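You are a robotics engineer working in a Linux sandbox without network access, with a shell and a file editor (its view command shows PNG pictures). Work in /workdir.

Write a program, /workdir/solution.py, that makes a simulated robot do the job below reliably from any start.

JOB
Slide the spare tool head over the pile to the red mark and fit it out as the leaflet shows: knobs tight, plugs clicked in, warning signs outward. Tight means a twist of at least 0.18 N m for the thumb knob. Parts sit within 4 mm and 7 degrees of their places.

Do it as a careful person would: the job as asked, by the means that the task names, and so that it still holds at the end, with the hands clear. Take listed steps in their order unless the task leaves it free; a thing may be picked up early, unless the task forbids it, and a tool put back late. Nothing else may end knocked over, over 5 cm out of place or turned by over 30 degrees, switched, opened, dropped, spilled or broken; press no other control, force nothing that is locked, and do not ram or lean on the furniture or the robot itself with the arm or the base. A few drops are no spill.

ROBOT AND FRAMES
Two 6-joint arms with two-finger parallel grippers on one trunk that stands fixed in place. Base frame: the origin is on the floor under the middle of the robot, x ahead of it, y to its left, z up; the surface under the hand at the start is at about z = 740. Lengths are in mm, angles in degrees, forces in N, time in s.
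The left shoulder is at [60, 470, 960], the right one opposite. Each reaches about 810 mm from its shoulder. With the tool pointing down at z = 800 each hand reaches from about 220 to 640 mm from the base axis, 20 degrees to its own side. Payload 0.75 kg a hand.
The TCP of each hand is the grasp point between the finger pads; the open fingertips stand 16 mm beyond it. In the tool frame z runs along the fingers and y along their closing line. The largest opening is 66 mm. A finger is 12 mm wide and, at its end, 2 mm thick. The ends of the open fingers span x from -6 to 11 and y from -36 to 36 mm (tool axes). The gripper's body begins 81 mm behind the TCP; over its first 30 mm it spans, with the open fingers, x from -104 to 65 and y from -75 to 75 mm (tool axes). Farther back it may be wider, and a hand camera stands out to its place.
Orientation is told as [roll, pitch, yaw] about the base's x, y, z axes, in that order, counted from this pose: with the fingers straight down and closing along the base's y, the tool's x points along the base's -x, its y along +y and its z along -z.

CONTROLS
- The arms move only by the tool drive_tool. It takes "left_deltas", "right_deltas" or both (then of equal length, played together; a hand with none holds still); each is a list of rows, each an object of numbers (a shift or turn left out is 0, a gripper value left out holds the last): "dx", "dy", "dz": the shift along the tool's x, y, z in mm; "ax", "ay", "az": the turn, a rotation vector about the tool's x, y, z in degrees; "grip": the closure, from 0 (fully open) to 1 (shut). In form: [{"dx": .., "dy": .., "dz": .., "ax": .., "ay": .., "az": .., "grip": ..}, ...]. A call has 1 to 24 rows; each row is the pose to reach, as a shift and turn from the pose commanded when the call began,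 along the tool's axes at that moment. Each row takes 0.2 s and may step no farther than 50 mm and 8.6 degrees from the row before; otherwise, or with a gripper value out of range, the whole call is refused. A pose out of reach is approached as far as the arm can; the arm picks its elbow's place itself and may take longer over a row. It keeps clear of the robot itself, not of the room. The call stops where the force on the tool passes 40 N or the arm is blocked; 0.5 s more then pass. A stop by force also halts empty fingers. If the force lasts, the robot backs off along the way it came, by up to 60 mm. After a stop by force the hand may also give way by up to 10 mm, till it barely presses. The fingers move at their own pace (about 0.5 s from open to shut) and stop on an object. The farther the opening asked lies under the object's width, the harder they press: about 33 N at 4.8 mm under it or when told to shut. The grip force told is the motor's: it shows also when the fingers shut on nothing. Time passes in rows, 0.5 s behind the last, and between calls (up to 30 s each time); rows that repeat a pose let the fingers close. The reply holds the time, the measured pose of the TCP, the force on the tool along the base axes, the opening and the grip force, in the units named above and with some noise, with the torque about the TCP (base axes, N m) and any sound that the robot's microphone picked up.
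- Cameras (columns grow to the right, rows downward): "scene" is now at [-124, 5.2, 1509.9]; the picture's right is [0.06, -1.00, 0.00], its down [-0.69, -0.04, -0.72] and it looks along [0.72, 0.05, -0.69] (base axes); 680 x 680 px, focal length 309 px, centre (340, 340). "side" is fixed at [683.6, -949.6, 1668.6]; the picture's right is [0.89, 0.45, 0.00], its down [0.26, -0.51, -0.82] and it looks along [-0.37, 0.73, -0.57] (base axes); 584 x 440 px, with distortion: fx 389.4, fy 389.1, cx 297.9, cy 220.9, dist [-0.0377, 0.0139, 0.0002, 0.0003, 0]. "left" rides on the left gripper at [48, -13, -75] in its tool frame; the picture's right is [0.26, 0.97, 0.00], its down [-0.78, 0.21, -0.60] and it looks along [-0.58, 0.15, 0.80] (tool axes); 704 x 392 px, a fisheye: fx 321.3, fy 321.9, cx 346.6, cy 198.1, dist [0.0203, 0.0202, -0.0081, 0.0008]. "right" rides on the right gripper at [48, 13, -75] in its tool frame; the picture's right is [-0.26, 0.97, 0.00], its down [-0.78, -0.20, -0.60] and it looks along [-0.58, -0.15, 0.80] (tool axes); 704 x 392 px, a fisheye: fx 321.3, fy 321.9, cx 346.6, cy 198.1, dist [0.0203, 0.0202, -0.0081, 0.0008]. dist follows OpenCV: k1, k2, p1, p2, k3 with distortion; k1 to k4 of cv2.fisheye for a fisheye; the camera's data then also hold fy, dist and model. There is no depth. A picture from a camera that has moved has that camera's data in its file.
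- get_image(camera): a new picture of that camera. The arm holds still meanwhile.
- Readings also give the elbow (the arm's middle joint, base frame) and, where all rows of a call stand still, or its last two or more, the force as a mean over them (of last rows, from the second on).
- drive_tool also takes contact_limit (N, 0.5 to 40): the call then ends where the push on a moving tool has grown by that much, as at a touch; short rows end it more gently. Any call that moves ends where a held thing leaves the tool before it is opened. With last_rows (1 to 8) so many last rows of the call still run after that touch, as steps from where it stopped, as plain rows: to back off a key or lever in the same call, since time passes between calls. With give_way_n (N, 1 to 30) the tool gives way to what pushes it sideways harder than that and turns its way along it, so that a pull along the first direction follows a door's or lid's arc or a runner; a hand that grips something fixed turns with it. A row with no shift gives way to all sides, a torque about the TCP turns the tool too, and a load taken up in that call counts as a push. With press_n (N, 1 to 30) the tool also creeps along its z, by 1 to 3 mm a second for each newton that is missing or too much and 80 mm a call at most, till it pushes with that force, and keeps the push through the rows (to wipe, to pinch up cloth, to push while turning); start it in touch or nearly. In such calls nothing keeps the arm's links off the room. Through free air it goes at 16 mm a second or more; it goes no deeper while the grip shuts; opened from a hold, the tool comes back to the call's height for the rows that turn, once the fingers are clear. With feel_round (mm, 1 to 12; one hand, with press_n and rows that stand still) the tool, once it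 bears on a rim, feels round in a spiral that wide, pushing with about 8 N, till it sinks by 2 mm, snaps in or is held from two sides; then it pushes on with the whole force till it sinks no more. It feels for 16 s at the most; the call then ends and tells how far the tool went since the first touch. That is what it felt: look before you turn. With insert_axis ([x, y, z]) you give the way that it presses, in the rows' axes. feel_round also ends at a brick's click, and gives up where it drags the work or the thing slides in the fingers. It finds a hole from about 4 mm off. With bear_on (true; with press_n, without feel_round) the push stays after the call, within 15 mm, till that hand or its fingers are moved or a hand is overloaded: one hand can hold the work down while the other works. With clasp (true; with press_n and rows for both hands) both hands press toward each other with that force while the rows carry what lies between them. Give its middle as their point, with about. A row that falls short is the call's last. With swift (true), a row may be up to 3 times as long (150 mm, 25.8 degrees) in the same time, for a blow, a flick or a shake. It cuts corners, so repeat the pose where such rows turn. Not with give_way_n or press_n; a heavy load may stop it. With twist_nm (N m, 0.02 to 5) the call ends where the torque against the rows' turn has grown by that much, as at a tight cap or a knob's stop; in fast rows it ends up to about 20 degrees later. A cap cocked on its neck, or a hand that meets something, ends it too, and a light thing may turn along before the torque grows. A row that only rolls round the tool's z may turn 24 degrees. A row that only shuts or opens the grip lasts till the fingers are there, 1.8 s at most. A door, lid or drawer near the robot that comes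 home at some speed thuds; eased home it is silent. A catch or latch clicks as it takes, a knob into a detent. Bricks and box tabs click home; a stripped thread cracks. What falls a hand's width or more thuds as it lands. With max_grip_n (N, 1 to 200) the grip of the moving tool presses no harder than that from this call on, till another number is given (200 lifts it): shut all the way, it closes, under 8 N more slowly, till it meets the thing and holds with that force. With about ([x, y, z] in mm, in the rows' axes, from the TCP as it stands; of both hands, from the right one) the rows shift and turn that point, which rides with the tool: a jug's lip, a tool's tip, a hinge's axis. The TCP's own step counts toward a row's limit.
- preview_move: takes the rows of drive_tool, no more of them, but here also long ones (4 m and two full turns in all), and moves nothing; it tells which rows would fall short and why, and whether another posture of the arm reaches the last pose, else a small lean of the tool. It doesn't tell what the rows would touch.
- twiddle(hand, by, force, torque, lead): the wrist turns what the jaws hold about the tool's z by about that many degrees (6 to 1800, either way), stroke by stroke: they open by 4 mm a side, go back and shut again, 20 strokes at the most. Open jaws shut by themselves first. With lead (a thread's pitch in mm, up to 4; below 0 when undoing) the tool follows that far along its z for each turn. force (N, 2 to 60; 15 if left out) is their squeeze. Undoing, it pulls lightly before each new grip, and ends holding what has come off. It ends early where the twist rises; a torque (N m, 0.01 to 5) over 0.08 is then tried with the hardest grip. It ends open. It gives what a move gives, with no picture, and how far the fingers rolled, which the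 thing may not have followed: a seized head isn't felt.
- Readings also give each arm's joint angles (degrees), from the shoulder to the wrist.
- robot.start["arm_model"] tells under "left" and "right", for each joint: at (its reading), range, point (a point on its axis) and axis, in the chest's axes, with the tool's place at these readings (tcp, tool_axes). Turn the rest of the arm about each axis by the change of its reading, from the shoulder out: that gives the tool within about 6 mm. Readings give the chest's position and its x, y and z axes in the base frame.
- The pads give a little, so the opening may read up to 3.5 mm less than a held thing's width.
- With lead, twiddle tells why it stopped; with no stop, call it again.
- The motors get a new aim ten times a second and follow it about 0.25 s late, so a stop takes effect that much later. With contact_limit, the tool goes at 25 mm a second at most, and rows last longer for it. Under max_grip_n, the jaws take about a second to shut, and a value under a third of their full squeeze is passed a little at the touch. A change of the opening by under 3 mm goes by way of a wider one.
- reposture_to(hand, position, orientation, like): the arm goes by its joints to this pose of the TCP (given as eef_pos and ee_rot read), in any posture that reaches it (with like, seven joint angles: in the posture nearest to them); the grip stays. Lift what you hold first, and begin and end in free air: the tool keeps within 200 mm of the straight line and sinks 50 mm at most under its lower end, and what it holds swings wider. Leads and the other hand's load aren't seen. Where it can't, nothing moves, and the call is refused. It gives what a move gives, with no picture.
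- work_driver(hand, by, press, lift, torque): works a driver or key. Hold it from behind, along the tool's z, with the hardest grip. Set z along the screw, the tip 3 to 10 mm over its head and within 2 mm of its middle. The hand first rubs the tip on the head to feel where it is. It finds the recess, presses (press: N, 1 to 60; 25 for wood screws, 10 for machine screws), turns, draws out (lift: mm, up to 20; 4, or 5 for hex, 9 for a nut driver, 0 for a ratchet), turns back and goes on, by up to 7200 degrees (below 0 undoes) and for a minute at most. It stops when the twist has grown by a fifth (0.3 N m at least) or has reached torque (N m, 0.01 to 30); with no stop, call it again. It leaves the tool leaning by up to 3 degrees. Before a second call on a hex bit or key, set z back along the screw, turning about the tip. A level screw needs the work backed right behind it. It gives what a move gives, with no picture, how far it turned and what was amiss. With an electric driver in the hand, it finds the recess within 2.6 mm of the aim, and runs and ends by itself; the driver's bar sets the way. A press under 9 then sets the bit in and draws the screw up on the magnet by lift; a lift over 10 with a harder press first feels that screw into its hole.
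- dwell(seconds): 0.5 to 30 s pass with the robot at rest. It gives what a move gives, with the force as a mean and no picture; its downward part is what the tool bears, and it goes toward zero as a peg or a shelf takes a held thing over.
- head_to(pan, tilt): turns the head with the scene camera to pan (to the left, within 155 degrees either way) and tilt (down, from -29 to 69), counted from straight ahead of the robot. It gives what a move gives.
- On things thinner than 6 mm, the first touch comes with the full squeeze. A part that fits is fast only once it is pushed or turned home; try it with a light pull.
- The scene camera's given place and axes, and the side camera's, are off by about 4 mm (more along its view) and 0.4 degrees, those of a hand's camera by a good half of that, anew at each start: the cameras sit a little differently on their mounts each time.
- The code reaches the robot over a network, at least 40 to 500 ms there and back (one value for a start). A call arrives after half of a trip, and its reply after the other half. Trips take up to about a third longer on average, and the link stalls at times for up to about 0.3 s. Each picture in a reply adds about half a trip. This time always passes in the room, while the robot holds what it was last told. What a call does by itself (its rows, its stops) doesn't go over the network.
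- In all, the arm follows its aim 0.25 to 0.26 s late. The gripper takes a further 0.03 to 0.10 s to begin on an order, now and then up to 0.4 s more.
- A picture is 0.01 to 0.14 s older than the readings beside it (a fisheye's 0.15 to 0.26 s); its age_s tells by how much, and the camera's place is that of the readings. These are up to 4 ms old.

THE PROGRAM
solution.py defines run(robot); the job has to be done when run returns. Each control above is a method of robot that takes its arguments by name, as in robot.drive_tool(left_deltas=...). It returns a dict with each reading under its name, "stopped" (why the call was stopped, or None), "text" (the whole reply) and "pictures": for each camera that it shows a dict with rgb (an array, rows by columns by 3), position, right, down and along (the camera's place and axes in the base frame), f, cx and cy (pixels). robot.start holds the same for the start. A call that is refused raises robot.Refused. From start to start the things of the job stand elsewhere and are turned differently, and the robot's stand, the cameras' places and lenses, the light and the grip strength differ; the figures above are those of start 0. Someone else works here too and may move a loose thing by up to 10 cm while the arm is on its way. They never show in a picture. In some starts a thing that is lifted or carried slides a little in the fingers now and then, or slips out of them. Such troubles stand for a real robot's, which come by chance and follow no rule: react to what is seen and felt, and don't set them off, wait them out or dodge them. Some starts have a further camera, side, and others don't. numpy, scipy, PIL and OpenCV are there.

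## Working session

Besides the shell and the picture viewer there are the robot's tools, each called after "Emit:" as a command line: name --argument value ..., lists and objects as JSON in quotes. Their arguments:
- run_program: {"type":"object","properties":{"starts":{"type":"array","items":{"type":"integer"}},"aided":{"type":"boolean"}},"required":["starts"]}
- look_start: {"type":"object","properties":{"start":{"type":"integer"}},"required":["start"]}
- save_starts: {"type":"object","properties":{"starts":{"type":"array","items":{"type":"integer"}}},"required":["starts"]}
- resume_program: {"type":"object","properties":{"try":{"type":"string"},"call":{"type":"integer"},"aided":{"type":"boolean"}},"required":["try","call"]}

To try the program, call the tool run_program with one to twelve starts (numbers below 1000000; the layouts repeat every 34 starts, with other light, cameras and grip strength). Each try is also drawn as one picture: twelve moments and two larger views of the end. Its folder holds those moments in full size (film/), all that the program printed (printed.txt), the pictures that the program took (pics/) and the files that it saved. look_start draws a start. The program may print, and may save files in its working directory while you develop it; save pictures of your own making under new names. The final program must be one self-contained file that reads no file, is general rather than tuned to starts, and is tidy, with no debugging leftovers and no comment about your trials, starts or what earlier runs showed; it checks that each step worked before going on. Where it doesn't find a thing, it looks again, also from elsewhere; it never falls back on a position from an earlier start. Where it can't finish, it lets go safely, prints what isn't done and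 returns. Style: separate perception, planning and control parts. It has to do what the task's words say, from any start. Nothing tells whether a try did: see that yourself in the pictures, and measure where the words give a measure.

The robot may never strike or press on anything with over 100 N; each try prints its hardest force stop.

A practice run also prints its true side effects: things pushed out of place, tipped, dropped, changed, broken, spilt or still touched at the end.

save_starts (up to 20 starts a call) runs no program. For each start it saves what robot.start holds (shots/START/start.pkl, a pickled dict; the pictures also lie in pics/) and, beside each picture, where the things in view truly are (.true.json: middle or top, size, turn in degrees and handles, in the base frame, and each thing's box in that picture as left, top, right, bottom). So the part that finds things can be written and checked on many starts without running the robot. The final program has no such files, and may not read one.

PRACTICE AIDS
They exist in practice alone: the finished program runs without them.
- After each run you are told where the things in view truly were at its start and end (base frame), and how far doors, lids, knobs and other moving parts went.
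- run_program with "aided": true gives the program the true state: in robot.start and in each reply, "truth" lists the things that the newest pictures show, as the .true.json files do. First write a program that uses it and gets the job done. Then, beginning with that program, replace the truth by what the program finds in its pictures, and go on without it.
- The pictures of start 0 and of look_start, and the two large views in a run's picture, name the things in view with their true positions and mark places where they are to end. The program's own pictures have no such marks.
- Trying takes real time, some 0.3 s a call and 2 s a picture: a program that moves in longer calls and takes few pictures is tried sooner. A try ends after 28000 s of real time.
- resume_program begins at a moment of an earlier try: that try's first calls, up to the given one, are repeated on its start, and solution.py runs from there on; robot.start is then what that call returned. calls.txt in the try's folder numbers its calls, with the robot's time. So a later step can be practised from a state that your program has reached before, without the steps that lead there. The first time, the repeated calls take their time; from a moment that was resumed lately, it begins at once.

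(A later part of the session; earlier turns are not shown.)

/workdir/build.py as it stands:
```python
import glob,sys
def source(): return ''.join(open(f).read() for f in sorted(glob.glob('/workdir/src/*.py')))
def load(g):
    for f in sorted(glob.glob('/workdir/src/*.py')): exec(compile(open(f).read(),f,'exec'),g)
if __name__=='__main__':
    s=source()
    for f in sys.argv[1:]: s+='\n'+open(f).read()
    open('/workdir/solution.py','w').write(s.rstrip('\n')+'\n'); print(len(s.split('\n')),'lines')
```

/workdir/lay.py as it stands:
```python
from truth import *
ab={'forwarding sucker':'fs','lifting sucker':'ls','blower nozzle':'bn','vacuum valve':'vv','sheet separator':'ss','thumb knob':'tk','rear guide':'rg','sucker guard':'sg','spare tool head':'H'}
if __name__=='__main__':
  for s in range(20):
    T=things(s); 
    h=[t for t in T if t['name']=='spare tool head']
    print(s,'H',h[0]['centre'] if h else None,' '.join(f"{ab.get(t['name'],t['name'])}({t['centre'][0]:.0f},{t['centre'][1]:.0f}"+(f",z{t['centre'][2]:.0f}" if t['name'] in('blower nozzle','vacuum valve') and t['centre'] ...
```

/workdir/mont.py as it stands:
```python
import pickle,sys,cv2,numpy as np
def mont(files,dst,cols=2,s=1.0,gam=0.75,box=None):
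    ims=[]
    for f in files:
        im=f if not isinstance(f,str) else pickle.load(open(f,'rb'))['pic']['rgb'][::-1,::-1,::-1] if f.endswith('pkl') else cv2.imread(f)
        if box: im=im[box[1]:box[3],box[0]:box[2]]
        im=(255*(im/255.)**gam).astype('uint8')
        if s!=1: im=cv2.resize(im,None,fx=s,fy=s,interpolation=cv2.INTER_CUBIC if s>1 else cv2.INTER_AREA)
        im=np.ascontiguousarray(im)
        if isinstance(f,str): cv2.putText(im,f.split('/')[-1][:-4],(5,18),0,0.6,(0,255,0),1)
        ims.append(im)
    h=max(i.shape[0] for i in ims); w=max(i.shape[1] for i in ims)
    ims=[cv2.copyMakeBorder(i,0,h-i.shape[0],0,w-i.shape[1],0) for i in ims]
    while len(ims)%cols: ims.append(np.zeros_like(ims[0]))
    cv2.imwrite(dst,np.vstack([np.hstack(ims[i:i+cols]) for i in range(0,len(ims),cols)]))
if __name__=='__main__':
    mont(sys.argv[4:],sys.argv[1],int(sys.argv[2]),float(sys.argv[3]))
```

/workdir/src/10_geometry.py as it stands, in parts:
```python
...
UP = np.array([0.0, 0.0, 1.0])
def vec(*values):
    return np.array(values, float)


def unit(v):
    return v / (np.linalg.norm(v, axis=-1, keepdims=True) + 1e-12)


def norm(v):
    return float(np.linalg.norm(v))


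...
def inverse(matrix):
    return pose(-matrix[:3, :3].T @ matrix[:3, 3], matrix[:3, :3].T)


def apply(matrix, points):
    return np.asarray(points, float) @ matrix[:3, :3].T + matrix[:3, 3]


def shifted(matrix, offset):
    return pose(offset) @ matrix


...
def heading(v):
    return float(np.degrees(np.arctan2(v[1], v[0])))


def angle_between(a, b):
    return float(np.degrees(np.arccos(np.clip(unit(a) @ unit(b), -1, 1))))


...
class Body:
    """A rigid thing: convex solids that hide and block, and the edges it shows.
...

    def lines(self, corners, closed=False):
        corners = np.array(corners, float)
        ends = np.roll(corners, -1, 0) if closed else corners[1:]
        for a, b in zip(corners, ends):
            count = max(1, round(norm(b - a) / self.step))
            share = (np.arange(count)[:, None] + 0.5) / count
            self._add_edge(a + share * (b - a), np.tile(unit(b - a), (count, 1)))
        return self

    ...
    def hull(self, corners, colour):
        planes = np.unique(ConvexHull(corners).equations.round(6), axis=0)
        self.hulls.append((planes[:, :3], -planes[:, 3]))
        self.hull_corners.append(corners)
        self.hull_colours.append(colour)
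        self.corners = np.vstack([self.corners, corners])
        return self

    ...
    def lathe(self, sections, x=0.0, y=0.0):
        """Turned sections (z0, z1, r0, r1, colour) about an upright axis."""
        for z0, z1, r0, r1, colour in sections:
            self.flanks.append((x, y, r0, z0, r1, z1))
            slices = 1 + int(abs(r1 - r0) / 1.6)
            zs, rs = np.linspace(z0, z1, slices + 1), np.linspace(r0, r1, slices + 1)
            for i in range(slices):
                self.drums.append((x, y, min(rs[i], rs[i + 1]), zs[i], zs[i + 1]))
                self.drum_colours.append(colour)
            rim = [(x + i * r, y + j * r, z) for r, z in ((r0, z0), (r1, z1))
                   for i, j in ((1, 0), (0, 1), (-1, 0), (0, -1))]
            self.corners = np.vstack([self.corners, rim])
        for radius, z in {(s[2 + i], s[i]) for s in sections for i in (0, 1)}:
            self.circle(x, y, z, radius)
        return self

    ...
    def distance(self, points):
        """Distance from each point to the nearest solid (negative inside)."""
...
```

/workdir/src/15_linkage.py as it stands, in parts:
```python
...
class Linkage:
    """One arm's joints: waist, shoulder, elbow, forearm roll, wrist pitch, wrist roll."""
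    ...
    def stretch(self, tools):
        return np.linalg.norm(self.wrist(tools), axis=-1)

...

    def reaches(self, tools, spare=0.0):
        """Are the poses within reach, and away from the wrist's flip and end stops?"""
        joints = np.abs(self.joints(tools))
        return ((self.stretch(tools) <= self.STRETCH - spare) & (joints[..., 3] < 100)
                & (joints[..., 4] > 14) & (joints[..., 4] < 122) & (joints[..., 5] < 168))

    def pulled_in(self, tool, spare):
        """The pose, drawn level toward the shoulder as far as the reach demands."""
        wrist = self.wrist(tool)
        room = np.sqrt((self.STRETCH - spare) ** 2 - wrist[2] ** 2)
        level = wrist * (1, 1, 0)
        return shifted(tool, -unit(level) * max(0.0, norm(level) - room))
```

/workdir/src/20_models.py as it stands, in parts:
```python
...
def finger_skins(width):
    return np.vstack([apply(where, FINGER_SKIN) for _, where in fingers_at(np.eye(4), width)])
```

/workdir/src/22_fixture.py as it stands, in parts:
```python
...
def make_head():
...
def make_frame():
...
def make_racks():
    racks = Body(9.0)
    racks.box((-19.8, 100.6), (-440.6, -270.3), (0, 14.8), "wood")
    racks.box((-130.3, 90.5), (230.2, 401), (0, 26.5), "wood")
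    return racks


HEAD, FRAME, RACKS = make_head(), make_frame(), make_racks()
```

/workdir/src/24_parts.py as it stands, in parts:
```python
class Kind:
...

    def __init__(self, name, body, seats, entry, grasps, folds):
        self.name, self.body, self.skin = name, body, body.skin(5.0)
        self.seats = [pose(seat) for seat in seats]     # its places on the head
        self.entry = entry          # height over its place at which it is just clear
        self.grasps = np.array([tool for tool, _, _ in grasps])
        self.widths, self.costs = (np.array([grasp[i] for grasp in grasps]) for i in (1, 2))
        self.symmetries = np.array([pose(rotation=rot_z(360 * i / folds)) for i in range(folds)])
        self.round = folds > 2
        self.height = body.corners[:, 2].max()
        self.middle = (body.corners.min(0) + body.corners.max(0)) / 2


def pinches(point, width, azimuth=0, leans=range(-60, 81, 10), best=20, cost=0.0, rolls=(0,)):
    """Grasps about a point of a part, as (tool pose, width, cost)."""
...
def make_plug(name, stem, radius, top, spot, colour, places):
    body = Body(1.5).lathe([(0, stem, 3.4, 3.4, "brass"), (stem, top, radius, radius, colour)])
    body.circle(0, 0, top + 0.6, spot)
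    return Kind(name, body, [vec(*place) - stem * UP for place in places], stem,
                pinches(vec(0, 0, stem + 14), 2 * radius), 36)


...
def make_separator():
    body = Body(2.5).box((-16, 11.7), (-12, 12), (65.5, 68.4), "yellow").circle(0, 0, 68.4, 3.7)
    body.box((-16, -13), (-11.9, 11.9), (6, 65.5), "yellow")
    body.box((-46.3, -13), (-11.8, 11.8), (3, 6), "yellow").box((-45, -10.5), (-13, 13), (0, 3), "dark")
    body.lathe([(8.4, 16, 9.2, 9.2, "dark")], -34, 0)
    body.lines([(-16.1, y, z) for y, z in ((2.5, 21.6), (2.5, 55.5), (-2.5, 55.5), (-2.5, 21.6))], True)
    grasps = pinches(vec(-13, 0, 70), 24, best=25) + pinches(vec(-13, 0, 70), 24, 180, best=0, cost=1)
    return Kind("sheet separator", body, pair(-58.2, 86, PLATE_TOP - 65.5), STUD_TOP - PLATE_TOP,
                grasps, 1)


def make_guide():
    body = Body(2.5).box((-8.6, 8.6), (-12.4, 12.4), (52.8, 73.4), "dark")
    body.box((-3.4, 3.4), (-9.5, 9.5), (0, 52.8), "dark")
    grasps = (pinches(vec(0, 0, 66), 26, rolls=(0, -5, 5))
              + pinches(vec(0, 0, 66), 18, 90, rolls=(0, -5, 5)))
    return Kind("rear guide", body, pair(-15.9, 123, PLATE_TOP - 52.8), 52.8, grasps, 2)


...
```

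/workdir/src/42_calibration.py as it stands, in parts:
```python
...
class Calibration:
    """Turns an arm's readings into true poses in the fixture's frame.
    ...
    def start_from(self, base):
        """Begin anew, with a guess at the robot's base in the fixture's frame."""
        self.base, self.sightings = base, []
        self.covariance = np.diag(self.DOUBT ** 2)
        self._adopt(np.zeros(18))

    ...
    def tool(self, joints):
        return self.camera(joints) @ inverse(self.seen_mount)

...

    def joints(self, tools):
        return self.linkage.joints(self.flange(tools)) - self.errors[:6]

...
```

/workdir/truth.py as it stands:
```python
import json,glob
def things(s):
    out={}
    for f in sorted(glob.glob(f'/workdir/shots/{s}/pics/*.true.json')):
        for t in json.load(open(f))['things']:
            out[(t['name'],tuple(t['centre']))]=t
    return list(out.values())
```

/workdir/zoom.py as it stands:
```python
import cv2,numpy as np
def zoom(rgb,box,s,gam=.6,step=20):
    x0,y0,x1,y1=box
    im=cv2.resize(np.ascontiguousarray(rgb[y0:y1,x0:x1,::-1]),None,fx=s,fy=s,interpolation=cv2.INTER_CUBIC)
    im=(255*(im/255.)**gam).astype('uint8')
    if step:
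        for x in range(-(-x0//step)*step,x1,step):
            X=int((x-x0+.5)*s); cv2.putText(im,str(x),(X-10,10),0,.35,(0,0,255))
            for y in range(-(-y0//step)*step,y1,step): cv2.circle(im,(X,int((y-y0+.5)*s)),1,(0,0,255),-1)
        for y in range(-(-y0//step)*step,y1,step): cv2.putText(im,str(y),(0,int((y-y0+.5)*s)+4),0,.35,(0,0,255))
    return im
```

```bash
cd /workdir && python - <<'E'
import re
p='src/15_linkage.py'; s=open(p).read()
old=s[s.index('    def reaches(self'):s.index('    def pulled_in')]
new='''    def strain(self, tools):
        """How awkward the poses are: 0 when easy, inf out of reach or near a joint's end."""
        _, _, elbow, roll, pitch, spin = np.abs(np.moveaxis(self.joints(tools), -1, 0))
        loads = np.array([(self.stretch(tools) - 572) / (self.STRETCH - 572), (elbow - 135) / 17,
                          (roll - 50) / 55, (32 - pitch) / 18, (pitch - 105) / 17, (spin - 110) / 58])
        return np.where(loads.max(0) <= 1, (loads.clip(0) ** 2).sum(0) + (roll + spin) / 200, np.inf)

'''
s=s.replace(old,new); open(p,'w').write(s)
p='src/22_fixture.py'; s=open(p).read()
s=s.replace('''HEAD, FRAME, RACKS = make_head(), make_frame(), make_racks()
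''','''HEAD, FRAME, RACKS = make_head(), make_frame(), make_racks()

# Room that the hand keeps out of: about the leaflet, and (in the base frame) the robot's trunk.
LEAFLET = Body(10.0).hull(vec(*[(x, y, z) for y in (-350, 170)
                                for x, z in ((150, 0), (290, 265), (430, 0))]), "paper")
TRUNK = Body(10.0).box((-200, 125), (-650, 650), (840, 925), "dark", edges=False)
TRUNK.box((-200, 200), (-160, 160), (0, 880), "dark", edges=False)
''')
open(p,'w').write(s)
E
cat > src/30_bench.py <<'E'


class Part:
    """One part, with the best belief of its pose."""

    def __init__(self, kind, where):
        self.kind, self.pose = kind, where
        self.seat = None            # the number of its place, once it is fitted

    @property
    def thing(self):
        return self.kind.body, self.pose

    @property
    def middle(self):
        return apply(self.pose, self.kind.middle)

    @property
    def tilt(self):
        return angle_between(self.pose[:3, 2], UP)


class Bench:
    """What is known of the work, in the fixture's frame. A thing is a (body, pose)."""

    def __init__(self, base):
        self.base = base            # the robot's base
        self.head = np.eye(4)
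        self.parts = []

    def fixture(self):
        return [(HEAD, self.head), (FRAME, np.eye(4)), (RACKS, np.eye(4))]

    def part_things(self, *but):
        return [part.thing for part in self.parts if part not in but]

    def things(self, *but):
        return self.fixture() + self.part_things(*but)

    def seat(self, kind, number):
        return self.head @ kind.seats[number]

    def loose(self, kind):
        return [part for part in self.parts if part.kind is kind and part.seat is None]

    def free_seats(self, kind):
        taken = [part.seat for part in self.parts if part.kind is kind]
        return [number for number in range(len(kind.seats)) if number not in taken]
E
cat > src/50_planning.py <<'E'


# =============================================================================
# Planning: where the hand can hold a part, and how it gets there
# =============================================================================

WAY_OUT = 45.0              # how far the open hand backs away from a part
CRUISE = 245.0              # the tool's height on long ways


def clearance(points, things, enough):
    """Least distance from the points to the table and the things, up to enough."""
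    least = min(enough, points[:, 2].min())
    for body, where in things:
        local = apply(inverse(where), points)
        reach = max(least, 0.0)
        near = ((local > body.corners.min(0) - reach) & (local < body.corners.max(0) + reach)).all(1)
        if near.any():
            least = min(least, body.distance(local[near]).min())
    return least


class Stance:
    """The hand at a part: its pose, its opening, and the way it comes and goes."""

    def __init__(self, tool, opening, way_out, cost):
        self.tool, self.opening, self.way_out, self.cost = tool, opening, way_out, cost

    @property
    def outside(self):
        return shifted(self.tool, self.way_out)


class Transfer:
    """A part taken by one arm with one grasp and set down at a place."""

    def __init__(self, side, grasp, take, put, place, cost):
        self.side, self.grasp, self.take, self.put = side, grasp, take, put
        self.place, self.cost = place, cost


class Planner:
    """Plans for one arm."""

    def __init__(self, side, calibration, bench):
        self.side, self.calibration, self.bench = side, calibration, bench
        self.linkage = calibration.linkage

    def strain(self, tools):
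        return self.linkage.strain(self.calibration.flange(tools))

    def room(self, tool, opening, things, load=None):
        """Clearance of the fingers with their load, and that of the palm and the forearm."""
        fingers = finger_skins(opening) if load is None else np.vstack([finger_skins(opening), load])
        frames = self.linkage.frames(self.linkage.joints(self.calibration.flange(tool)))
        forearm = apply(self.calibration.stand, np.linspace(frames[3][:3, 3], frames[5][:3, 3], 12))
        wide = things + [(LEAFLET, np.eye(4)), (TRUNK, self.bench.base)]
        return (clearance(apply(tool, fingers), things, 12.0),
                min(clearance(apply(tool, PALM_SKIN), wide, 20.0), clearance(forearm, things, 55.0) - 35))

    def _crowding(self, tools, opening, things):
        """The cost of coming near things at any of these poses."""
        fingers, palm = np.min([self.room(tool, opening, things) for tool in tools], axis=0)
        if fingers < 0.5 or palm < 2:
            return np.inf
        return max(0, 6 - fingers) / 2 + max(0, 14 - palm) / 4

    def stance(self, tool, width, lift, things, strain):
        """The best opening and way out for a hold at this pose."""
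        best = Stance(tool, width, 0 * UP, np.inf)
        held = self._crowding([tool, shifted(tool, lift)], width, things)
        for spare, price in ((16, 0.0), (10, 0.4), (6, 1.2)):
            if held + price + strain >= best.cost:
                break
            for k, way in enumerate((unit(UP - tool[:3, 2]), UP, -tool[:3, 2])):
                tools = np.array([shifted(tool, way * WAY_OUT * share) for share in (0, 0.5, 1)])
                cost = strain + price + 0.05 * k + 0.3 * self.strain(tools[-1])
                if cost + held < best.cost:
                    cost += max(held, self._crowding(tools, width + spare, things))
                    if cost < best.cost:
                        best = Stance(tool, width + spare, way * WAY_OUT, cost)
        return best

    def _holds(self, kind, where, lift):
        """Tool poses and their strains for every grasp and symmetry of a part at a pose."""
        tools = where @ kind.symmetries[None] @ kind.grasps[:, None]
        flat = tools.reshape(-1, 4, 4)
        strains = (self.strain(flat) + self.strain(pose(lift) @ flat)) / 2
        strains[flat[:, 2, 2] > -0.1] = np.inf
        return tools, strains.reshape(tools.shape[:2])

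    def _best_stance(self, tools, strains, width, lift, things, bound):
        best = None
        for i in np.argsort(strains):
            if strains[i] >= bound:
                break
            stance = self.stance(tools[i], width, lift, things, strains[i])
            if stance.cost < bound:
                best, bound = stance, stance.cost
        return best

    def transfer(self, part, start, place, entry, bound=30.0):
        """The cheapest way to bring a part from one pose to another, or None."""
        kind, things, best = part.kind, self.bench.things(part), None
        lifts = 30 * UP, (entry + 8) * UP
        (takes, take_strains), (puts, put_strains) = map(self._holds, (kind, kind), (start, place), lifts)
        floor = kind.costs + take_strains.min(1) + put_strains.min(1)
        for g in np.argsort(floor):
            if floor[g] >= bound:
                break
            left = bound - kind.costs[g]
            put = self._best_stance(puts[g], put_strains[g], kind.widths[g], lifts[1], things,
                                    left - take_strains[g].min())
            take = put and self._best_stance(takes[g], take_strains[g], kind.widths[g], lifts[0],
                                             things, left - put.cost)
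            if take:
                bound = kind.costs[g] + put.cost + take.cost
                best = Transfer(self.side, g, take, put, put.tool @ inverse(kind.grasps[g]), bound)
        return best

    def _raised(self, tool, height):
        flange = self.calibration.flange(shifted(tool, UP * max(0.0, height - tool[2, 3])))
        return self.calibration.unflange(self.linkage.pulled_in(flange, 8.0))

    def route(self, start, goal, opening, things, load=None):
        """Poses to pass through, joint by joint, on a clear way to the goal."""
        def least_room(tools):
            joints = self.calibration.joints(np.array(tools))
            legs = [np.linspace(a, b, 2 + int(np.abs(b - a).max() / 1.5)) for a, b in zip(joints, joints[1:])]
            return min(min(self.room(self.calibration.tool(q), opening, things, load))
                       for q in np.vstack(legs))

        enough = min(min(self.room(tool, opening, things, load)) for tool in (start, goal)) - 1.0
        ways = []
        for height in (CRUISE, CRUISE + 60):
            up, over = self._raised(start, height), self._raised(goal, height)
            ways += [[up, over]]
            if height == CRUISE and norm(goal[:3, 3] - start[:3, 3]) < 150:
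                ways[:0] = [[], [over], [up]]
        rooms = []
        for way in ways:
            rooms.append(least_room([start, *way, goal]))
            if rooms[-1] >= enough:
                break
        return ways[int(np.argmax(rooms))] + [goal]


def best_transfer(planners, part, start, place, entry):
    best = None
    for planner in planners:
        best = planner.transfer(part, start, place, entry, best.cost if best else 30.0) or best
    return best
E
python - <<'E'
p='/workdir/src/42_calibration.py'; s=open(p).read()
s=s.replace('''    def joints(self, tools):
        return self.linkage.joints(self.flange''','''    def unflange(self, flange):
        return self.stand @ flange @ self.mount @ inverse(self.seen_mount)

    def joints(self, tools):
        return self.linkage.joints(self.flange''')
open(p,'w').write(s)
E
cat > tw.py <<'E'
"truth -> parts in the fixture frame"
def truth_parts(T,org,g):
    pose,rot_z,rot_y,Part,np=g['pose'],g['rot_z'],g['rot_y'],g['Part'],g['np']; out=[]
    K={k.name:k for k in g['STEPS']}
    for t in T:
        if t['name'] not in K: continue
        k=K[t['name']]; c=np.array(t['centre'])-org; R=rot_z(t['yaw']+90)
        if t.get('tilt',0)>45: R=rot_z(t['yaw'])@rot_y(90)
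        mid=np.array([-17. if k is g['SEPARATOR'] else 0,0,{'thumb knob':14,'vacuum valve':21,'blower nozzle':23,'sucker guard':24,'sheet separator':34.3}.get(k.name,37)])
        P=pose(c-R@mid,R)
        if abs(P[2,3])<1.5 and t.get('tilt',0)<45: P[2,3]=0
        out.append(Part(k,P))
    return out
E
cat > p1.py <<'E'
from dev import *
from truth import things
from tw import truth_parts
from lay import ab
def setup(s):
    T=things(s); h=[t for t in T if t['name']=='spare tool head'][0]; org=np.array([h['centre'][0]+1,h['centre'][1]-1,740.])
    B=Bench(pose(-org)); B.parts=truth_parts(T,org,globals()); P=[]
    for side,y in(('left',470),('right',-470)):
        C=Calibration(Linkage((60,y,960)),pose((48,0,-75))); C.start_from(B.base); P.append(Planner(side,C,B))
    return B,P,org
def d(st): return f"{angle_between(st.tool[:3,2],-UP):.0f}/{heading(-st.tool[:2,0]):.0f}"
if __name__=='__main__':
  for s in map(int,sys.argv[1:]):
    B,P,org=setup(s); B.head=pose((0,-40,0)); t0=time.time(); out=[]
    for k in STEPS:
        while B.loose(k) and B.free_seats(k):
            L,S=B.loose(k),B.free_seats(k); M={(i,n):best_transfer(P,p,p.pose,B.seat(k,n),k.entry) for i,p in enumerate(L) for n in S}
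            c=lambda key:M[key].cost if M[key] else 50
            pairs=min((list(zip(perm,S)) for perm in itertools.permutations(range(len(L)))),key=lambda ps:sum(map(c,ps)))
            i,n=min(pairs,key=c); t=M[i,n]
            out.append(f"{ab[k.name]}{n}:"+(f"{t.side[0]}{t.cost:.1f}({d(t.take)}>{d(t.put)})" if t else f"RELAY{L[i].pose[:2,3].round()}"))
            L[i].pose=B.seat(k,n); L[i].seat=n
    print(s,org[:2],f'{time.time()-t0:.0f}s',' '.join(out),flush=True)
E
(python p1.py 0 1 2 3 4 5 6 7 8 9 > a.txt &  python p1.py 10 11 12 13 14 15 16 17 18 19 > b.txt; wait; cat a.txt b.txt)
```

```text
0 [490. 120.] 21s ss0:RELAY[ 144. -178.] ss1:RELAY[-162. -468.] tk1:l0.6(20/-62>20/-40) tk0:r1.5(30/4>30/50) ls1:l0.1(20/-11>20/-40) ls0:l2.9(50/-30>50/-0) fs1:l0.3(10/-24>10/-40) fs0:l0.6(20/15>20/-30) vv0:l1.7(20/-48>20/-40) bn0:l1.3(0/-46>0/-50) bn1:RELAY[158. 105.] sg0:r2.2(40/90>40/90) rg0:r2.6(20/-0>20/-0) rg1:RELAY[   5. -310.]
1 [540. -30.] 9s ss0:RELAY[-174.   23.] ss1:RELAY[-150. -144.] tk0:r0.0(0/1>0/40) tk1:r1.6(20/70>20/50) ls1:l3.0(40/71>40/-20) ls0:l8.1(60/-45>60/-20) fs1:l0.8(30/-61>30/-40) fs0:r3.1(50/63>50/110) vv0:r2.1(40/61>40/40) bn0:r1.6(20/65>20/30) bn1:l2.1(30/-11>30/-30) sg0:r1.2(20/90>20/90) rg0:r1.9(0/-0>0/-0) rg1:RELAY[   5. -310.]
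2 [490.  20.] 14s ss0:r8.0(30/41>30/-0) ss1:RELAY[-146.  -31.] tk0:r0.3(0/15>0/40) tk1:r3.6(50/44>50/30) ls1:l0.2(20/-35>20/-50) ls0:r1.2(40/67>40/20) fs1:l0.1(20/-25>20/-40) fs0:RELAY[125. 159.] vv0:l4.0(50/-56>50/160) bn0:l1.5(20/-14>20/-50) bn1:l2.3(10/5>10/-30) sg0:r1.2(20/90>20/90) rg0:r2.0(0/-0>0/-0) rg1:RELAY[   5. -310.]
3 [490. 120.] 16s ss0:RELAY[  56. -521.] ss1:RELAY[ 113. -337.] tk0:r0.5(10/33>10/50) tk1:l0.6(20/-68>20/-40) ls1:l0.0(20/-0>20/-40) ls0:l0.5(10/-42>10/-60) fs1:l0.7(0/-8>0/-40) fs0:l1.0(20/-70>20/-30) vv0:l2.2(20/-94>20/-40) bn0:l2.6(30/-75>30/-50) bn1:l5.4(60/-59>60/20) sg0:r2.2(40/90>40/90) rg0:r2.6(20/-0>20/-0) rg1:RELAY[   5. -310.]
4 [540. -30.] 13s ss0:RELAY[-121. -456.] ss1:RELAY[ -84. -221.] tk0:r0.0(0/29>0/40) tk1:r1.2(20/-15>20/50) ls0:r0.8(30/71>30/40) ls1:l2.9(40/48>40/-20) fs1:l7.1(50/-76>50/-90) fs0:RELAY[119.  69.] vv0:RELAY[-90. 209.] bn1:r1.8(30/60>30/40) bn0:r3.0(40/65>40/10) sg0:r1.2(20/90>20/90) rg0:r1.9(0/-0>0/-0) rg1:RELAY[   5. -310.]
5 [490.  70.] 14s ss0:RELAY[-191. -366.] ss1:RELAY[ -92. -441.] tk0:r0.2(0/31>0/50) tk1:l0.4(0/-2>0/-40) ls0:l0.7(20/-31>20/-70) ls1:l0.9(10/-25>10/-40) fs0:r0.2(20/63>20/50) fs1:l0.3(20/8>20/-40) vv0:l2.0(30/1>30/-60) bn0:l1.5(10/-67>10/-50) bn1:l2.1(0/3>0/-80) sg0:r1.6(30/90>30/90) rg0:r2.2(0/-0>0/-0) rg1:RELAY[   5. -310.]
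6 [440.  20.] 22s ss0:r6.0(30/127>30/-0) ss1:RELAY[ 202. -460.] tk0:r0.0(0/47>0/50) tk1:r0.5(20/21>20/60) ls1:l0.1(20/-6>20/-50) ls0:r0.7(20/128>20/50) fs1:l0.4(10/-48>10/-50) fs0:l0.9(30/-23>30/-70) vv0:RELAY[103. 202.] bn0:r1.6(0/79>0/80) bn1:r1.7(10/34>10/60) sg0:r1.2(10/90>10/90) rg0:r2.1(0/-0>0/-0) rg1:RELAY[   5. -310.]
7 [540.  20.] 22s ss0:RELAY[ 124. -145.] ss1:RELAY[ -66. -516.] tk0:r0.1(0/30>0/40) tk1:RELAY[ 159. -215.] ls1:l0.4(30/-10>30/-40) ls0:l3.0(40/-99>40/-70) fs0:r0.0(20/60>20/40) fs1:l13.5(70/-70>70/-90) vv0:l8.5(50/-123>50/-30) bn1:l1.7(20/-1>20/-30) bn0:l3.8(30/-47>30/-50) sg0:r1.7(30/90>30/90) rg0:r2.2(10/-0>10/-0) rg1:RELAY[   5. -310.]
8 [ 490. -180.] 19s ss0:r5.5(30/96>30/-0) ss1:RELAY[-171. -348.] tk1:r1.3(20/90>20/40) tk0:RELAY[ 164. -180.] ls0:RELAY[-84. 473.] ls1:RELAY[136. 361.] fs0:r0.3(10/57>10/20) fs1:l7.4(60/-90>60/-80) vv0:r1.4(0/33>0/20) bn1:r1.3(0/37>0/40) bn0:r1.7(10/27>10/30) sg0:r1.5(10/90>10/90) rg0:r1.8(0/-0>0/-0) rg1:r2.1(0/-0>0/-0)
9 [490.  20.] 11s ss0:RELAY[-129. -373.] ss1:RELAY[ 154. -365.] tk0:r0.1(0/12>0/40) tk1:l0.9(30/-63>30/-50) ls1:l0.1(20/-31>20/-50) ls0:l1.7(30/-84>30/-70) fs0:r0.0(20/60>20/40) fs1:l0.4(10/3>10/-40) vv0:l4.1(50/-88>50/160) bn1:l1.7(10/-55>10/-30) bn0:l2.1(20/-78>20/-50) sg0:r1.2(20/90>20/90) rg0:r2.0(0/-0>0/-0) rg1:RELAY[   5. -310.]
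10 [490.  20.] 8s ss0:r7.1(30/-86>30/-0) ss1:RELAY[  14. -518.] tk0:r0.0(0/26>0/40) tk1:r1.2(30/10>30/60) ls0:r0.4(30/62>30/50) ls1:l0.9(20/40>20/-50) fs1:l0.3(10/4>10/-40) fs0:l2.7(40/-97>40/-60) vv0:r1.6(20/54>20/40) bn0:l1.9(20/-44>20/-50) bn1:l2.0(10/-42>10/-30) sg0:r1.2(20/90>20/90) rg0:r2.0(0/-0>0/-0) rg1:RELAY[   5. -310.]
11 [590.  70.] 8s ss0:RELAY[-159.  -57.] ss1:RELAY[-122. -393.] tk0:r0.7(20/10>20/40) tk1:r3.7(50/-46>50/50) ls1:l1.1(30/-71>30/-40) ls0:l3.3(50/-50>50/-0) fs1:l0.6(20/-26>20/-40) fs0:l5.0(50/83>50/-60) vv0:l7.2(50/-86>50/-30) bn0:l2.2(40/6>40/-40) bn1:RELAY[140.  99.] sg0:r4.9(50/90>50/90) rg0:r3.0(30/-0>30/-0) rg1:RELAY[   5. -400.]
12 [590.  70.] 9s ss0:RELAY[-162. -340.] tk0:r1.3(20/-44>20/40) tk1:l3.3(30/-33>30/-40) ls1:l1.4(30/37>30/-40) ls0:l2.8(40/-68>40/-10) fs1:l0.3(20/-53>20/-40) fs0:RELAY[123.  39.] vv0:l7.6(50/-55>50/-30) bn1:l2.3(20/-68>20/-30) bn0:l2.8(30/-51>30/-40) sg0:r4.9(50/90>50/90) rg0:r3.0(30/-0>30/-0) rg1:RELAY[   5. -400.]
13 [490. -30.] 15s ss0:r5.9(30/-85>30/-0) ss1:RELAY[-146.  -16.] tk0:r0.1(0/15>0/40) tk1:r1.6(20/59>20/50) ls1:l0.8(30/-61>30/-50) ls0:l3.7(40/67>40/-70) fs1:l0.8(20/-49>20/-50) fs0:r0.8(30/62>30/40) vv0:l8.8(60/-97>60/-20) bn1:r1.4(20/62>20/50) bn0:r1.6(10/62>10/30) sg0:r1.3(20/90>20/90) rg0:r2.0(0/-0>0/-0) rg1:RELAY[   5. -310.]
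14 [490. 120.] 22s ss0:RELAY[-161. -181.] ss1:RELAY[ -83. -364.] tk0:r0.5(20/24>20/50) tk1:l1.1(20/-124>20/-40) ls1:l0.3(10/19>10/-40) ls0:l0.5(10/-32>10/-60) fs0:l0.3(20/-13>20/-30) fs1:l0.8(0/-10>0/-40) vv0:l1.5(20/-1>20/-40) bn0:l1.4(0/6>0/-50) bn1:RELAY[129. 125.] sg0:r2.2(40/90>40/90) rg0:r2.6(20/-0>20/-0) rg1:RELAY[   5. -310.]
15 [490. -80.] 16s ss0:r7.4(30/-115>30/-0) ss1:RELAY[ 127. -266.] tk0:r0.1(0/-10>0/40) tk1:r0.5(10/36>10/50) ls1:l2.6(40/12>40/-80) ls0:l7.3(60/-121>60/-30) fs0:r0.1(20/60>20/30) fs1:l1.6(30/25>30/-40) vv0:r1.5(20/70>20/30) bn0:r1.6(10/69>10/30) bn1:l3.7(30/-76>30/-50) sg0:r1.3(10/90>10/90) rg0:r1.9(0/-0>0/-0) rg1:r3.6(20/90>20/90)
16 [490. -30.] 12s ss0:RELAY[-192.   32.] ss1:RELAY[  13. -234.] tk0:r0.0(0/34>0/40) tk1:r1.1(10/40>10/50) ls1:l1.7(30/-106>30/-50) ls0:r2.2(40/86>40/20) fs1:l0.8(20/34>20/-50) fs0:l4.9(50/43>50/-60) vv0:l7.7(60/-72>60/-20) bn1:l2.0(20/-47>20/-50) bn0:l2.4(30/1>30/-60) sg0:r1.3(20/90>20/90) rg0:r2.0(0/-0>0/-0) rg1:RELAY[   5. -310.]
17 [490.  20.] 14s ss0:r6.7(30/93>30/-0) ss1:RELAY[ 159. -310.] tk0:r0.0(0/40>0/40) tk1:r2.1(30/-51>30/60) ls0:r0.4(30/65>30/50) ls1:l0.4(20/-45>20/-50) fs1:l0.1(20/-18>20/-40) fs0:r0.3(20/36>20/40) vv0:l6.6(40/-76>40/-30) bn0:l1.6(20/-57>20/-50) bn1:l2.7(10/-1>10/-30) sg0:r1.2(20/90>20/90) rg0:r2.0(0/-0>0/-0) rg1:RELAY[   5. -310.]
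18 [490.  20.] 11s ss0:r7.3(30/-170>30/-0) ss1:RELAY[-159.  -80.] tk0:r0.0(0/44>0/40) tk1:r2.0(30/90>30/60) ls1:l0.1(20/3>20/-50) ls0:l1.5(30/8>30/-70) fs1:l0.6(10/-26>10/-40) fs0:l1.9(40/-17>40/-60) vv0:r2.0(30/88>30/40) bn1:r1.4(20/62>20/50) bn0:l2.9(20/79>20/-50) sg0:r1.2(20/90>20/90) rg0:r2.0(0/-0>0/-0) rg1:RELAY[   5. -310.]
19 [490. -80.] 10s ss0:r5.7(30/-82>30/-0) ss1:RELAY[ 122. -196.] tk0:r0.1(0/39>0/40) tk1:r0.3(10/-22>10/50) ls0:r0.4(20/89>20/40) ls1:r0.4(10/51>10/20) fs1:l0.8(30/-35>30/-40) fs0:RELAY[177. 214.] vv0:r4.2(50/91>50/110) bn1:l3.1(30/17>30/-50) bn0:l4.8(40/56>40/-50) sg0:r1.3(10/90>10/90) rg0:r1.9(0/-0>0/-0) rg1:r3.6(20/90>20/90)
```

```bash
cd /workdir && python - <<'E'
p='src/50_planning.py'; s=open(p).read()
a=s.index('class Transfer:'); b=s.index('class Planner:')
s=s[:a]+s[b:]
a=s.index('    def _holds(self'); b=s.index('    def _raised(self')
s=s[:a]+s[b:]
a=s.index('def best_transfer')
s=s[:a]+'''class Station:
    """A part at one pose, and one arm's best stance there for each of its grasps."""

    def __init__(self, planner, kind, where, lift, things):
        self.planner, self.kind, self.lift, self.things = planner, kind, lift * UP, things
        self.tools = where @ kind.symmetries[None] @ kind.grasps[:, None]
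        flat = self.tools.reshape(-1, 4, 4)
        strains = (planner.strain(flat) + planner.strain(pose(self.lift) @ flat)) / 2
        self.strains = np.where(flat[:, 2, 2] < -0.1, strains, np.inf).reshape(self.tools.shape[:2])
        self.floor = self.strains.min(1)        # per grasp, what a stance costs at the least
        self._stances = {}

    def stance(self, grasp):
        if grasp not in self._stances:
            best = Stance(None, 0.0, None, np.inf)
            for i in np.argsort(self.strains[grasp]):
                if self.strains[grasp, i] >= best.cost:
                    break
                stance = self.planner.stance(self.tools[grasp, i], self.kind.widths[grasp], self.lift,
                                             self.things, self.strains[grasp, i])
                best = min(best, stance, key=lambda s: s.cost)
            self._stances[grasp], self.floor[grasp] = best, best.cost
        return self._stances[grasp]


class Transfer:
    """The cheapest way for one of the arms to bring a part from one pose to another.

    takes and puts hold a station for each arm. The cost is inf where there is no way.
    """

    def __init__(self, takes, puts):
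        self.cost = np.inf
        options = [(take.kind.costs[g] + take.floor[g] + put.floor[g], g, take, put)
                   for take, put in zip(takes, puts) for g in range(len(take.floor))]
        for floor, g, take, put in sorted(options, key=lambda option: option[0]):
            if floor >= self.cost:
                break
            cost = take.kind.costs[g] + put.stance(g).cost
            if cost + take.floor[g] < self.cost and cost + take.stance(g).cost < self.cost:
                self.side, self.grasp = take.planner.side, g
                self.take, self.put = take.stance(g), put.stance(g)
                self.place = self.put.tool @ inverse(take.kind.grasps[g])
                self.cost = cost + self.take.cost

    @staticmethod
    def floor(takes, puts):
        return min((take.kind.costs + take.floor + put.floor).min() for take, put in zip(takes, puts))


def stations(planners, part, where, lift):
    things = planners[0].bench.things(part)
    return [Station(planner, part.kind, where, lift, things) for planner in planners]


def free_spots(bench, part):
    """Clear places on the table, before the robot, where the part can be stood."""
    things = bench.things(part)
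    yaws = (0,) if part.kind.round else (0, -40, 40, -90, 90)
    for x, y, yaw in itertools.product(range(300, 460, 30), range(-300, 301, 40), yaws):
        spot = pose(apply(bench.base, (x, y, 0)) * (1, 1, 0), rot_z(yaw))
        if clearance(apply(spot, part.kind.skin) + 0.1 * UP, things, 30.0, floor=-np.inf) >= 30:
            yield spot


def plan_delivery(planners, part, seat):
    """The transfers that bring a part to a seat, if need be by way of the table, and their cost."""
    kind, bench = part.kind, planners[0].bench
    start = stations(planners, part, part.pose, 30)
    end = stations(planners, part, shifted(bench.seat(kind, seat), kind.short * UP),
                   kind.entry + 8 - kind.short)
    best = [Transfer(start, end)]
    cost = best[0].cost
    if cost > kind.relay + 3:
        spots = [stations(planners, part, spot, 30) for spot in free_spots(bench, part)]
        for spot in sorted(spots, key=lambda s: Transfer.floor(start, s) + Transfer.floor(s, end))[:60]:
            if kind.relay + Transfer.floor(start, spot) + Transfer.floor(spot, end) < cost - 0.5:
                hops = [Transfer(start, spot), Transfer(spot, end)]
                if kind.relay + hops[0].cost + hops[1].cost < cost:
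                    best, cost = hops, kind.relay + hops[0].cost + hops[1].cost
    return best, cost


def plan_step(planners, kind):
    """Share the loose parts of a kind among its free seats: (part, seat, transfers) of the first."""
    bench = planners[0].bench
    parts, seats = bench.loose(kind), bench.free_seats(kind)
    plans = {(part, seat): plan_delivery(planners, part, seat) for part in parts for seat in seats}

    def cost(pairing):
        return min(plans[pairing][1], 1000.0)

    shares = [list(zip(some, order)) for some in itertools.permutations(parts)
              for order in itertools.permutations(seats)]
    first = min(min(shares, key=lambda share: sum(map(cost, share))), key=cost, default=None)
    return (*first, plans[first][0]) if first and cost(first) < 1000 else None
'''
s=s.replace('''def clearance(points, things, enough):
    """Least distance from the points to the table and the things, up to enough."""
    least = min(enough, points[:, 2].min())
    for body, where in things:
        local = apply(inverse(where), points)
        reach = max(least, 0.0)
        near = ((local > body.corners.min(0) - reach) & (local < body.corners.max(0) + reach)).all(1)
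''','''def clearance(points, things, enough, floor=0.0):
    """Least distance from the points to the table and the things, up to enough."""
    least = min(enough, points[:, 2].min() - floor)
    low, high = points.min(0), points.max(0)
    for body, where in things:
        reach, middle = max(least, 0.0), where[:3, :3] @ body.middle + where[:3, 3]
        if norm(middle - middle.clip(low, high)) > body.radius + reach:
            continue
        local = (points - where[:3, 3]) @ where[:3, :3]
        near = (np.abs(local - body.middle) < body.half + reach).all(1)
''').replace(" + 0.1 * UP, things",", things")
open(p,'w').write(s)
p='src/10_geometry.py'; s=open(p).read()
s=s.replace('''    def lines(self, corners, closed=False):''','''    def _include(self, corners):
        self.corners = np.vstack([self.corners, corners])
        self.half = np.ptp(self.corners, axis=0) / 2
        self.middle, self.radius = self.corners.min(0) + self.half, norm(self.half)

    def lines(self, corners, closed=False):''')
s=s.replace("        self.corners = np.vstack([self.corners, corners])\n        return self","        self._include(corners)\n        return self")
s=s.replace("            self.corners = np.vstack([self.corners, rim])","            self._include(rim)")
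open(p,'w').write(s)
p='src/24_parts.py'; s=open(p).read()
s=s.replace("entry, grasps, folds):","entry, grasps, folds, short=0.0, relay=3.0):")
s=s.replace("        self.grasps = np.array([tool","        self.short = short          # height over its place at which it may be let go\n        self.relay = relay          # the cost of standing it on the table on its way\n        self.grasps = np.array([tool")
s=s.replace("        self.middle = (body.corners.min(0) + body.corners.max(0)) / 2\n","        self.middle = body.middle\n")
s=s.replace("2 * radius), 36)","2 * radius), 36, relay=8)")
s=s.replace("pinches(vec(-13, 0, 70), 24, best=25) + pinches(vec(-13, 0, 70), 24, 180, best=0, cost=1)","pinches(vec(-14, 0, 71), 24, best=25) + pinches(vec(-12, 0, 72), 24, 180, best=0, cost=1)")
s=s.replace("                grasps, 1)\n\n\ndef make_guide","                grasps, 1, short=7)\n\n\ndef make_guide")
s=s.replace("52.8, grasps, 2)","52.8, grasps, 2, short=4, relay=8)")
open(p,'w').write(s)
p='p1.py'; s=open(p).read()
s=s[:s.index("        while B.loose")]+'''        while B.loose(k) and B.free_seats(k):
            r=plan_step(P,k)
            if not r: p=B.loose(k)[0]; n=B.free_seats(k)[0]; out.append(f"{ab[k.name]}{n}:FAIL{p.pose[:2,3].round()}")
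            else:
                p,n,ts=r; out.append(f"{ab[k.name]}{n}:"+'+'.join(f"{t.side[0]}{t.cost:.0f}({d(t.take)}>{d(t.put)})" if t.cost>4 else t.side[0] for t in ts))
            p.pose=B.seat(k,n); p.seat=n
    print(s,org[:2],f'{time.time()-t0:.0f}s',' '.join(out),flush=True)
'''
open(p,'w').write(s)
E
export OMP_NUM_THREADS=1; (python p1.py 0 1 2 3 4 5 6 7 8 9 > a.txt &  python p1.py 10 11 12 13 14 15 16 17 18 19 > b.txt; wait; cat a.txt b.txt)
```

```text
0 [490. 120.] 16s ss0:r ss1:FAIL[ 144. -178.] tk1:l tk0:r ls1:l ls0:l fs1:l fs0:l vv0:l bn0:l bn1:FAIL[158. 105.] sg0:r rg0:r rg1:r+l
1 [540. -30.] 7s ss0:r ss1:r tk0:r tk1:r ls1:l ls0:l8(60/-45>60/-20) fs1:l fs0:r vv0:r bn0:r bn1:l sg0:r rg0:r rg1:r+l
2 [490.  20.] 12s ss0:r ss1:l tk0:r tk1:r ls1:l ls0:r fs1:l fs0:l9(60/-100>60/-100)+r vv0:l bn0:l bn1:l sg0:r rg0:r rg1:r+l
3 [490. 120.] 12s ss0:r ss1:r+l tk0:r tk1:l ls1:l ls0:l fs1:l fs0:l vv0:l bn0:l bn1:l5(60/-59>60/20) sg0:r rg0:r rg1:r+l
4 [540. -30.] 10s ss0:r ss1:r tk0:r tk1:r ls0:r ls1:l fs1:l7(50/-76>50/-90) fs0:FAIL[119.  69.] vv0:l+r bn1:r bn0:r sg0:r rg0:r rg1:r+l
5 [490.  70.] 9s ss0:r ss1:r+l tk0:r tk1:l ls0:l ls1:l fs0:r fs1:l vv0:l bn0:l bn1:l sg0:r rg0:r rg1:r+l
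6 [440.  20.] 16s ss0:r ss1:r4(30/127>30/-0) tk0:r tk1:r ls1:l ls0:r fs1:l fs0:l vv0:FAIL[103. 202.] bn0:r bn1:r sg0:r rg0:r rg1:r+l
7 [540.  20.] 17s ss0:r ss1:FAIL[ 124. -145.] tk0:r tk1:FAIL[ 159. -215.] ls1:l ls0:l fs0:r fs1:l13(70/-70>70/-90) vv0:l9(50/-123>50/-30) bn1:l bn0:l sg0:r rg0:r rg1:r+l
8 [ 490. -180.] 12s ss0:r ss1:r tk1:r tk0:FAIL[ 164. -180.] ls0:l+r ls1:l+r fs1:r fs0:l+r vv0:r bn1:r bn0:r sg0:r rg0:r rg1:r
9 [490.  20.] 7s ss0:r ss1:r4(40/79>40/-0) tk0:r tk1:l ls1:l ls0:l fs0:r fs1:l vv0:l4(50/-88>50/160) bn1:l bn0:l sg0:r rg0:r rg1:r+l
10 [490.  20.] 5s ss0:r ss1:l tk0:r tk1:r ls0:r ls1:l fs1:l fs0:l vv0:r bn0:l bn1:l sg0:r rg0:r rg1:r+l
11 [590.  70.] 8s ss0:r ss1:l tk0:r tk1:r ls1:l ls0:l fs1:l fs0:l5(50/83>50/-60) vv0:l7(50/-86>50/-30) bn0:l bn1:FAIL[140.  99.] sg0:r5(50/90>50/90) rg0:r rg1:r+l
12 [590.  70.] 8s ss0:r tk0:r tk1:l ls1:l ls0:l fs1:l fs0:FAIL[123.  39.] vv0:l8(50/-55>50/-30) bn1:l bn0:l sg0:r5(50/90>50/90) rg0:r rg1:r+l
13 [490. -30.] 7s ss1:l ss0:r tk0:r tk1:r ls1:l ls0:l fs1:l fs0:r vv0:l9(60/-97>60/-20) bn1:r bn0:r sg0:r rg0:r rg1:r11(30/90>30/-90)
14 [490. 120.] 15s ss0:r4(10/45>10/180) ss1:l5(10/-161>10/-0) tk0:r tk1:l ls1:l ls0:l fs0:l fs1:l vv0:l bn0:l bn1:FAIL[129. 125.] sg0:r rg0:r rg1:r+l
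15 [490. -80.] 8s ss0:r ss1:r tk0:r tk1:r ls1:l ls0:l+r fs0:r fs1:l vv0:r bn0:r bn1:l sg0:r rg0:r rg1:r
16 [490. -30.] 8s ss0:r ss1:FAIL[  13. -234.] tk0:r tk1:r ls1:l ls0:r fs1:l fs0:l5(50/43>50/-60) vv0:l8(60/-72>60/-20) bn1:l bn0:l sg0:r rg0:r rg1:r11(30/90>30/-90)
17 [490.  20.] 11s ss0:r ss1:FAIL[ 159. -310.] tk0:r tk1:r ls0:r ls1:l fs1:l fs0:r vv0:l7(40/-76>40/-30) bn0:l bn1:l sg0:r rg0:r rg1:r+l
18 [490.  20.] 8s ss1:l ss0:r tk0:r tk1:r ls1:l ls0:l fs1:l fs0:l vv0:r bn1:r bn0:l sg0:r rg0:r rg1:r+l
19 [490. -80.] 7s ss0:r ss1:FAIL[ 122. -196.] tk0:r tk1:r ls0:r ls1:r fs1:l fs0:l+r vv0:r4(50/91>50/110) bn1:l bn0:l5(40/56>40/-50) sg0:r rg0:r rg1:r
```

```bash
cd /workdir && ls shots/4/pics shots/12/pics shots/0/pics; python - <<'E'
from dev import *
from zoom import zoom
import inspect; print(inspect.getsource(zoom))
E
ls runs/007_start9/cap runs/004_start6/cap; python mont.py v/a.png 2 1 shots/4/pics/*left.png shots/4/pics/*right.png shots/12/pics/*left.png shots/11/pics/*left.png
```

```text
shots/0/pics:
000_left.json
000_left.png
000_left.true.json
000_right.json
000_right.png
000_right.true.json
000_scene.json
000_scene.png
000_scene.true.json
000_side.json
000_side.png
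000_side.true.json

shots/12/pics:
000_left.json
000_left.png
000_left.true.json
000_right.json
000_right.png
000_right.true.json
000_scene.json
000_scene.png
000_scene.true.json
000_side.json
000_side.png
000_side.true.json

shots/4/pics:
000_left.json
000_left.png
000_left.true.json
000_right.json
000_right.png
000_right.true.json
000_scene.json
000_scene.png
000_scene.true.json
000_side.json
000_side.png
000_side.true.json
def zoom(rgb,box,s,gam=.6,step=20):
    x0,y0,x1,y1=box
    im=cv2.resize(np.ascontiguousarray(rgb[y0:y1,x0:x1,::-1]),None,fx=s,fy=s,interpolation=cv2.INTER_CUBIC)
    im=(255*(im/255.)**gam).astype('uint8')
    if step:
        for x in range(-(-x0//step)*step,x1,step):
            X=int((x-x0+.5)*s); cv2.putText(im,str(x),(X-10,10),0,.35,(0,0,255))
            for y in range(-(-y0//step)*step,y1,step): cv2.circle(im,(X,int((y-y0+.5)*s)),1,(0,0,255),-1)
        for y in range(-(-y0//step)*step,y1,step): cv2.putText(im,str(y),(0,int((y-y0+.5)*s)+4),0,.35,(0,0,255))
    return im

runs/004_start6/cap:
bn0.pkl
bn0.png
bn1.pkl
bn1.png
bn2.pkl
bn2.png
fs0.pkl
fs0.png
fs1.pkl
fs1.png
fs2.pkl
fs2.png
h10.pkl
h10.png
h11.pkl
h11.png
h15.pkl
h15.png
h16.pkl
h16.png
h18.pkl
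h18.png
h19.pkl
h19.png
h20.pkl
h20.png
h3.pkl
h3.png
h4.pkl
h4.png
h9.pkl
h9.png
leaf00.pkl
leaf00.png
leaf01.pkl
leaf01.png
leaf10.pkl
leaf10.png
leaf11.pkl
leaf11.png
leaf20.pkl
leaf20.png
leaf21.pkl
leaf21.png
ls0.pkl
ls0.png
ls1.pkl
ls1.png
ls2.pkl
ls2.png
ls20.pkl
ls20.png
ls21.pkl
ls21.png
ls22.pkl
ls22.png
rg0.pkl
rg0.png
rg1.pkl
rg1.png
rg2.pkl
rg2.png
rg3.pkl
rg3.png
rg4.pkl
rg4.png
rg5.pkl
rg5.png
sg0.pkl
sg0.png
sg1.pkl
sg1.png
sg2.pkl
sg2.png
sg3.pkl
sg3.png
sg4.pkl
sg4.png
sg5.pkl
sg5.png
ss0.pkl
ss0.png
ss1.pkl
ss1.png
ss2.pkl
ss2.png
ss3.pkl
ss3.png
ss4.pkl
ss4.png
ss5.pkl
ss5.png
tk0.pkl
tk0.png
tk1.pkl
tk1.png
tk2.pkl
tk2.png
tk3.pkl
tk3.png
tk4.pkl
tk4.png
tk5.pkl
tk5.png
vv0.pkl
vv0.png
vv1.pkl
vv1.png

runs/007_start9/cap:
fs2_0.pkl
lh0.pkl
lh1.pkl
lh10.pkl
lh11.pkl
lh12.pkl
lh13.pkl
lh14.pkl
lh15.pkl
lh2.pkl
lh3.pkl
lh4.pkl
lh5.pkl
lh6.pkl
lh7.pkl
lh8.pkl
lh9.pkl
lstart.pkl
lsv0.pkl
lsv1.pkl
lsv2.pkl
lsv3.pkl
lsv4.pkl
lsv5.pkl
lsv6.pkl
rg11_0.pkl
rh0.pkl
rh1.pkl
rh10.pkl
rh11.pkl
rh12.pkl
rh13.pkl
rh14.pkl
rh15.pkl
rh2.pkl
rh3.pkl
rh4.pkl
rh5.pkl
rh6.pkl
rh7.pkl
rh8.pkl
rh9.pkl
rstart.pkl
rsv0.pkl
rsv1.pkl
rsv2.pkl
rsv3.pkl
rsv4.pkl
rsv5.pkl
rsv6.pkl
```

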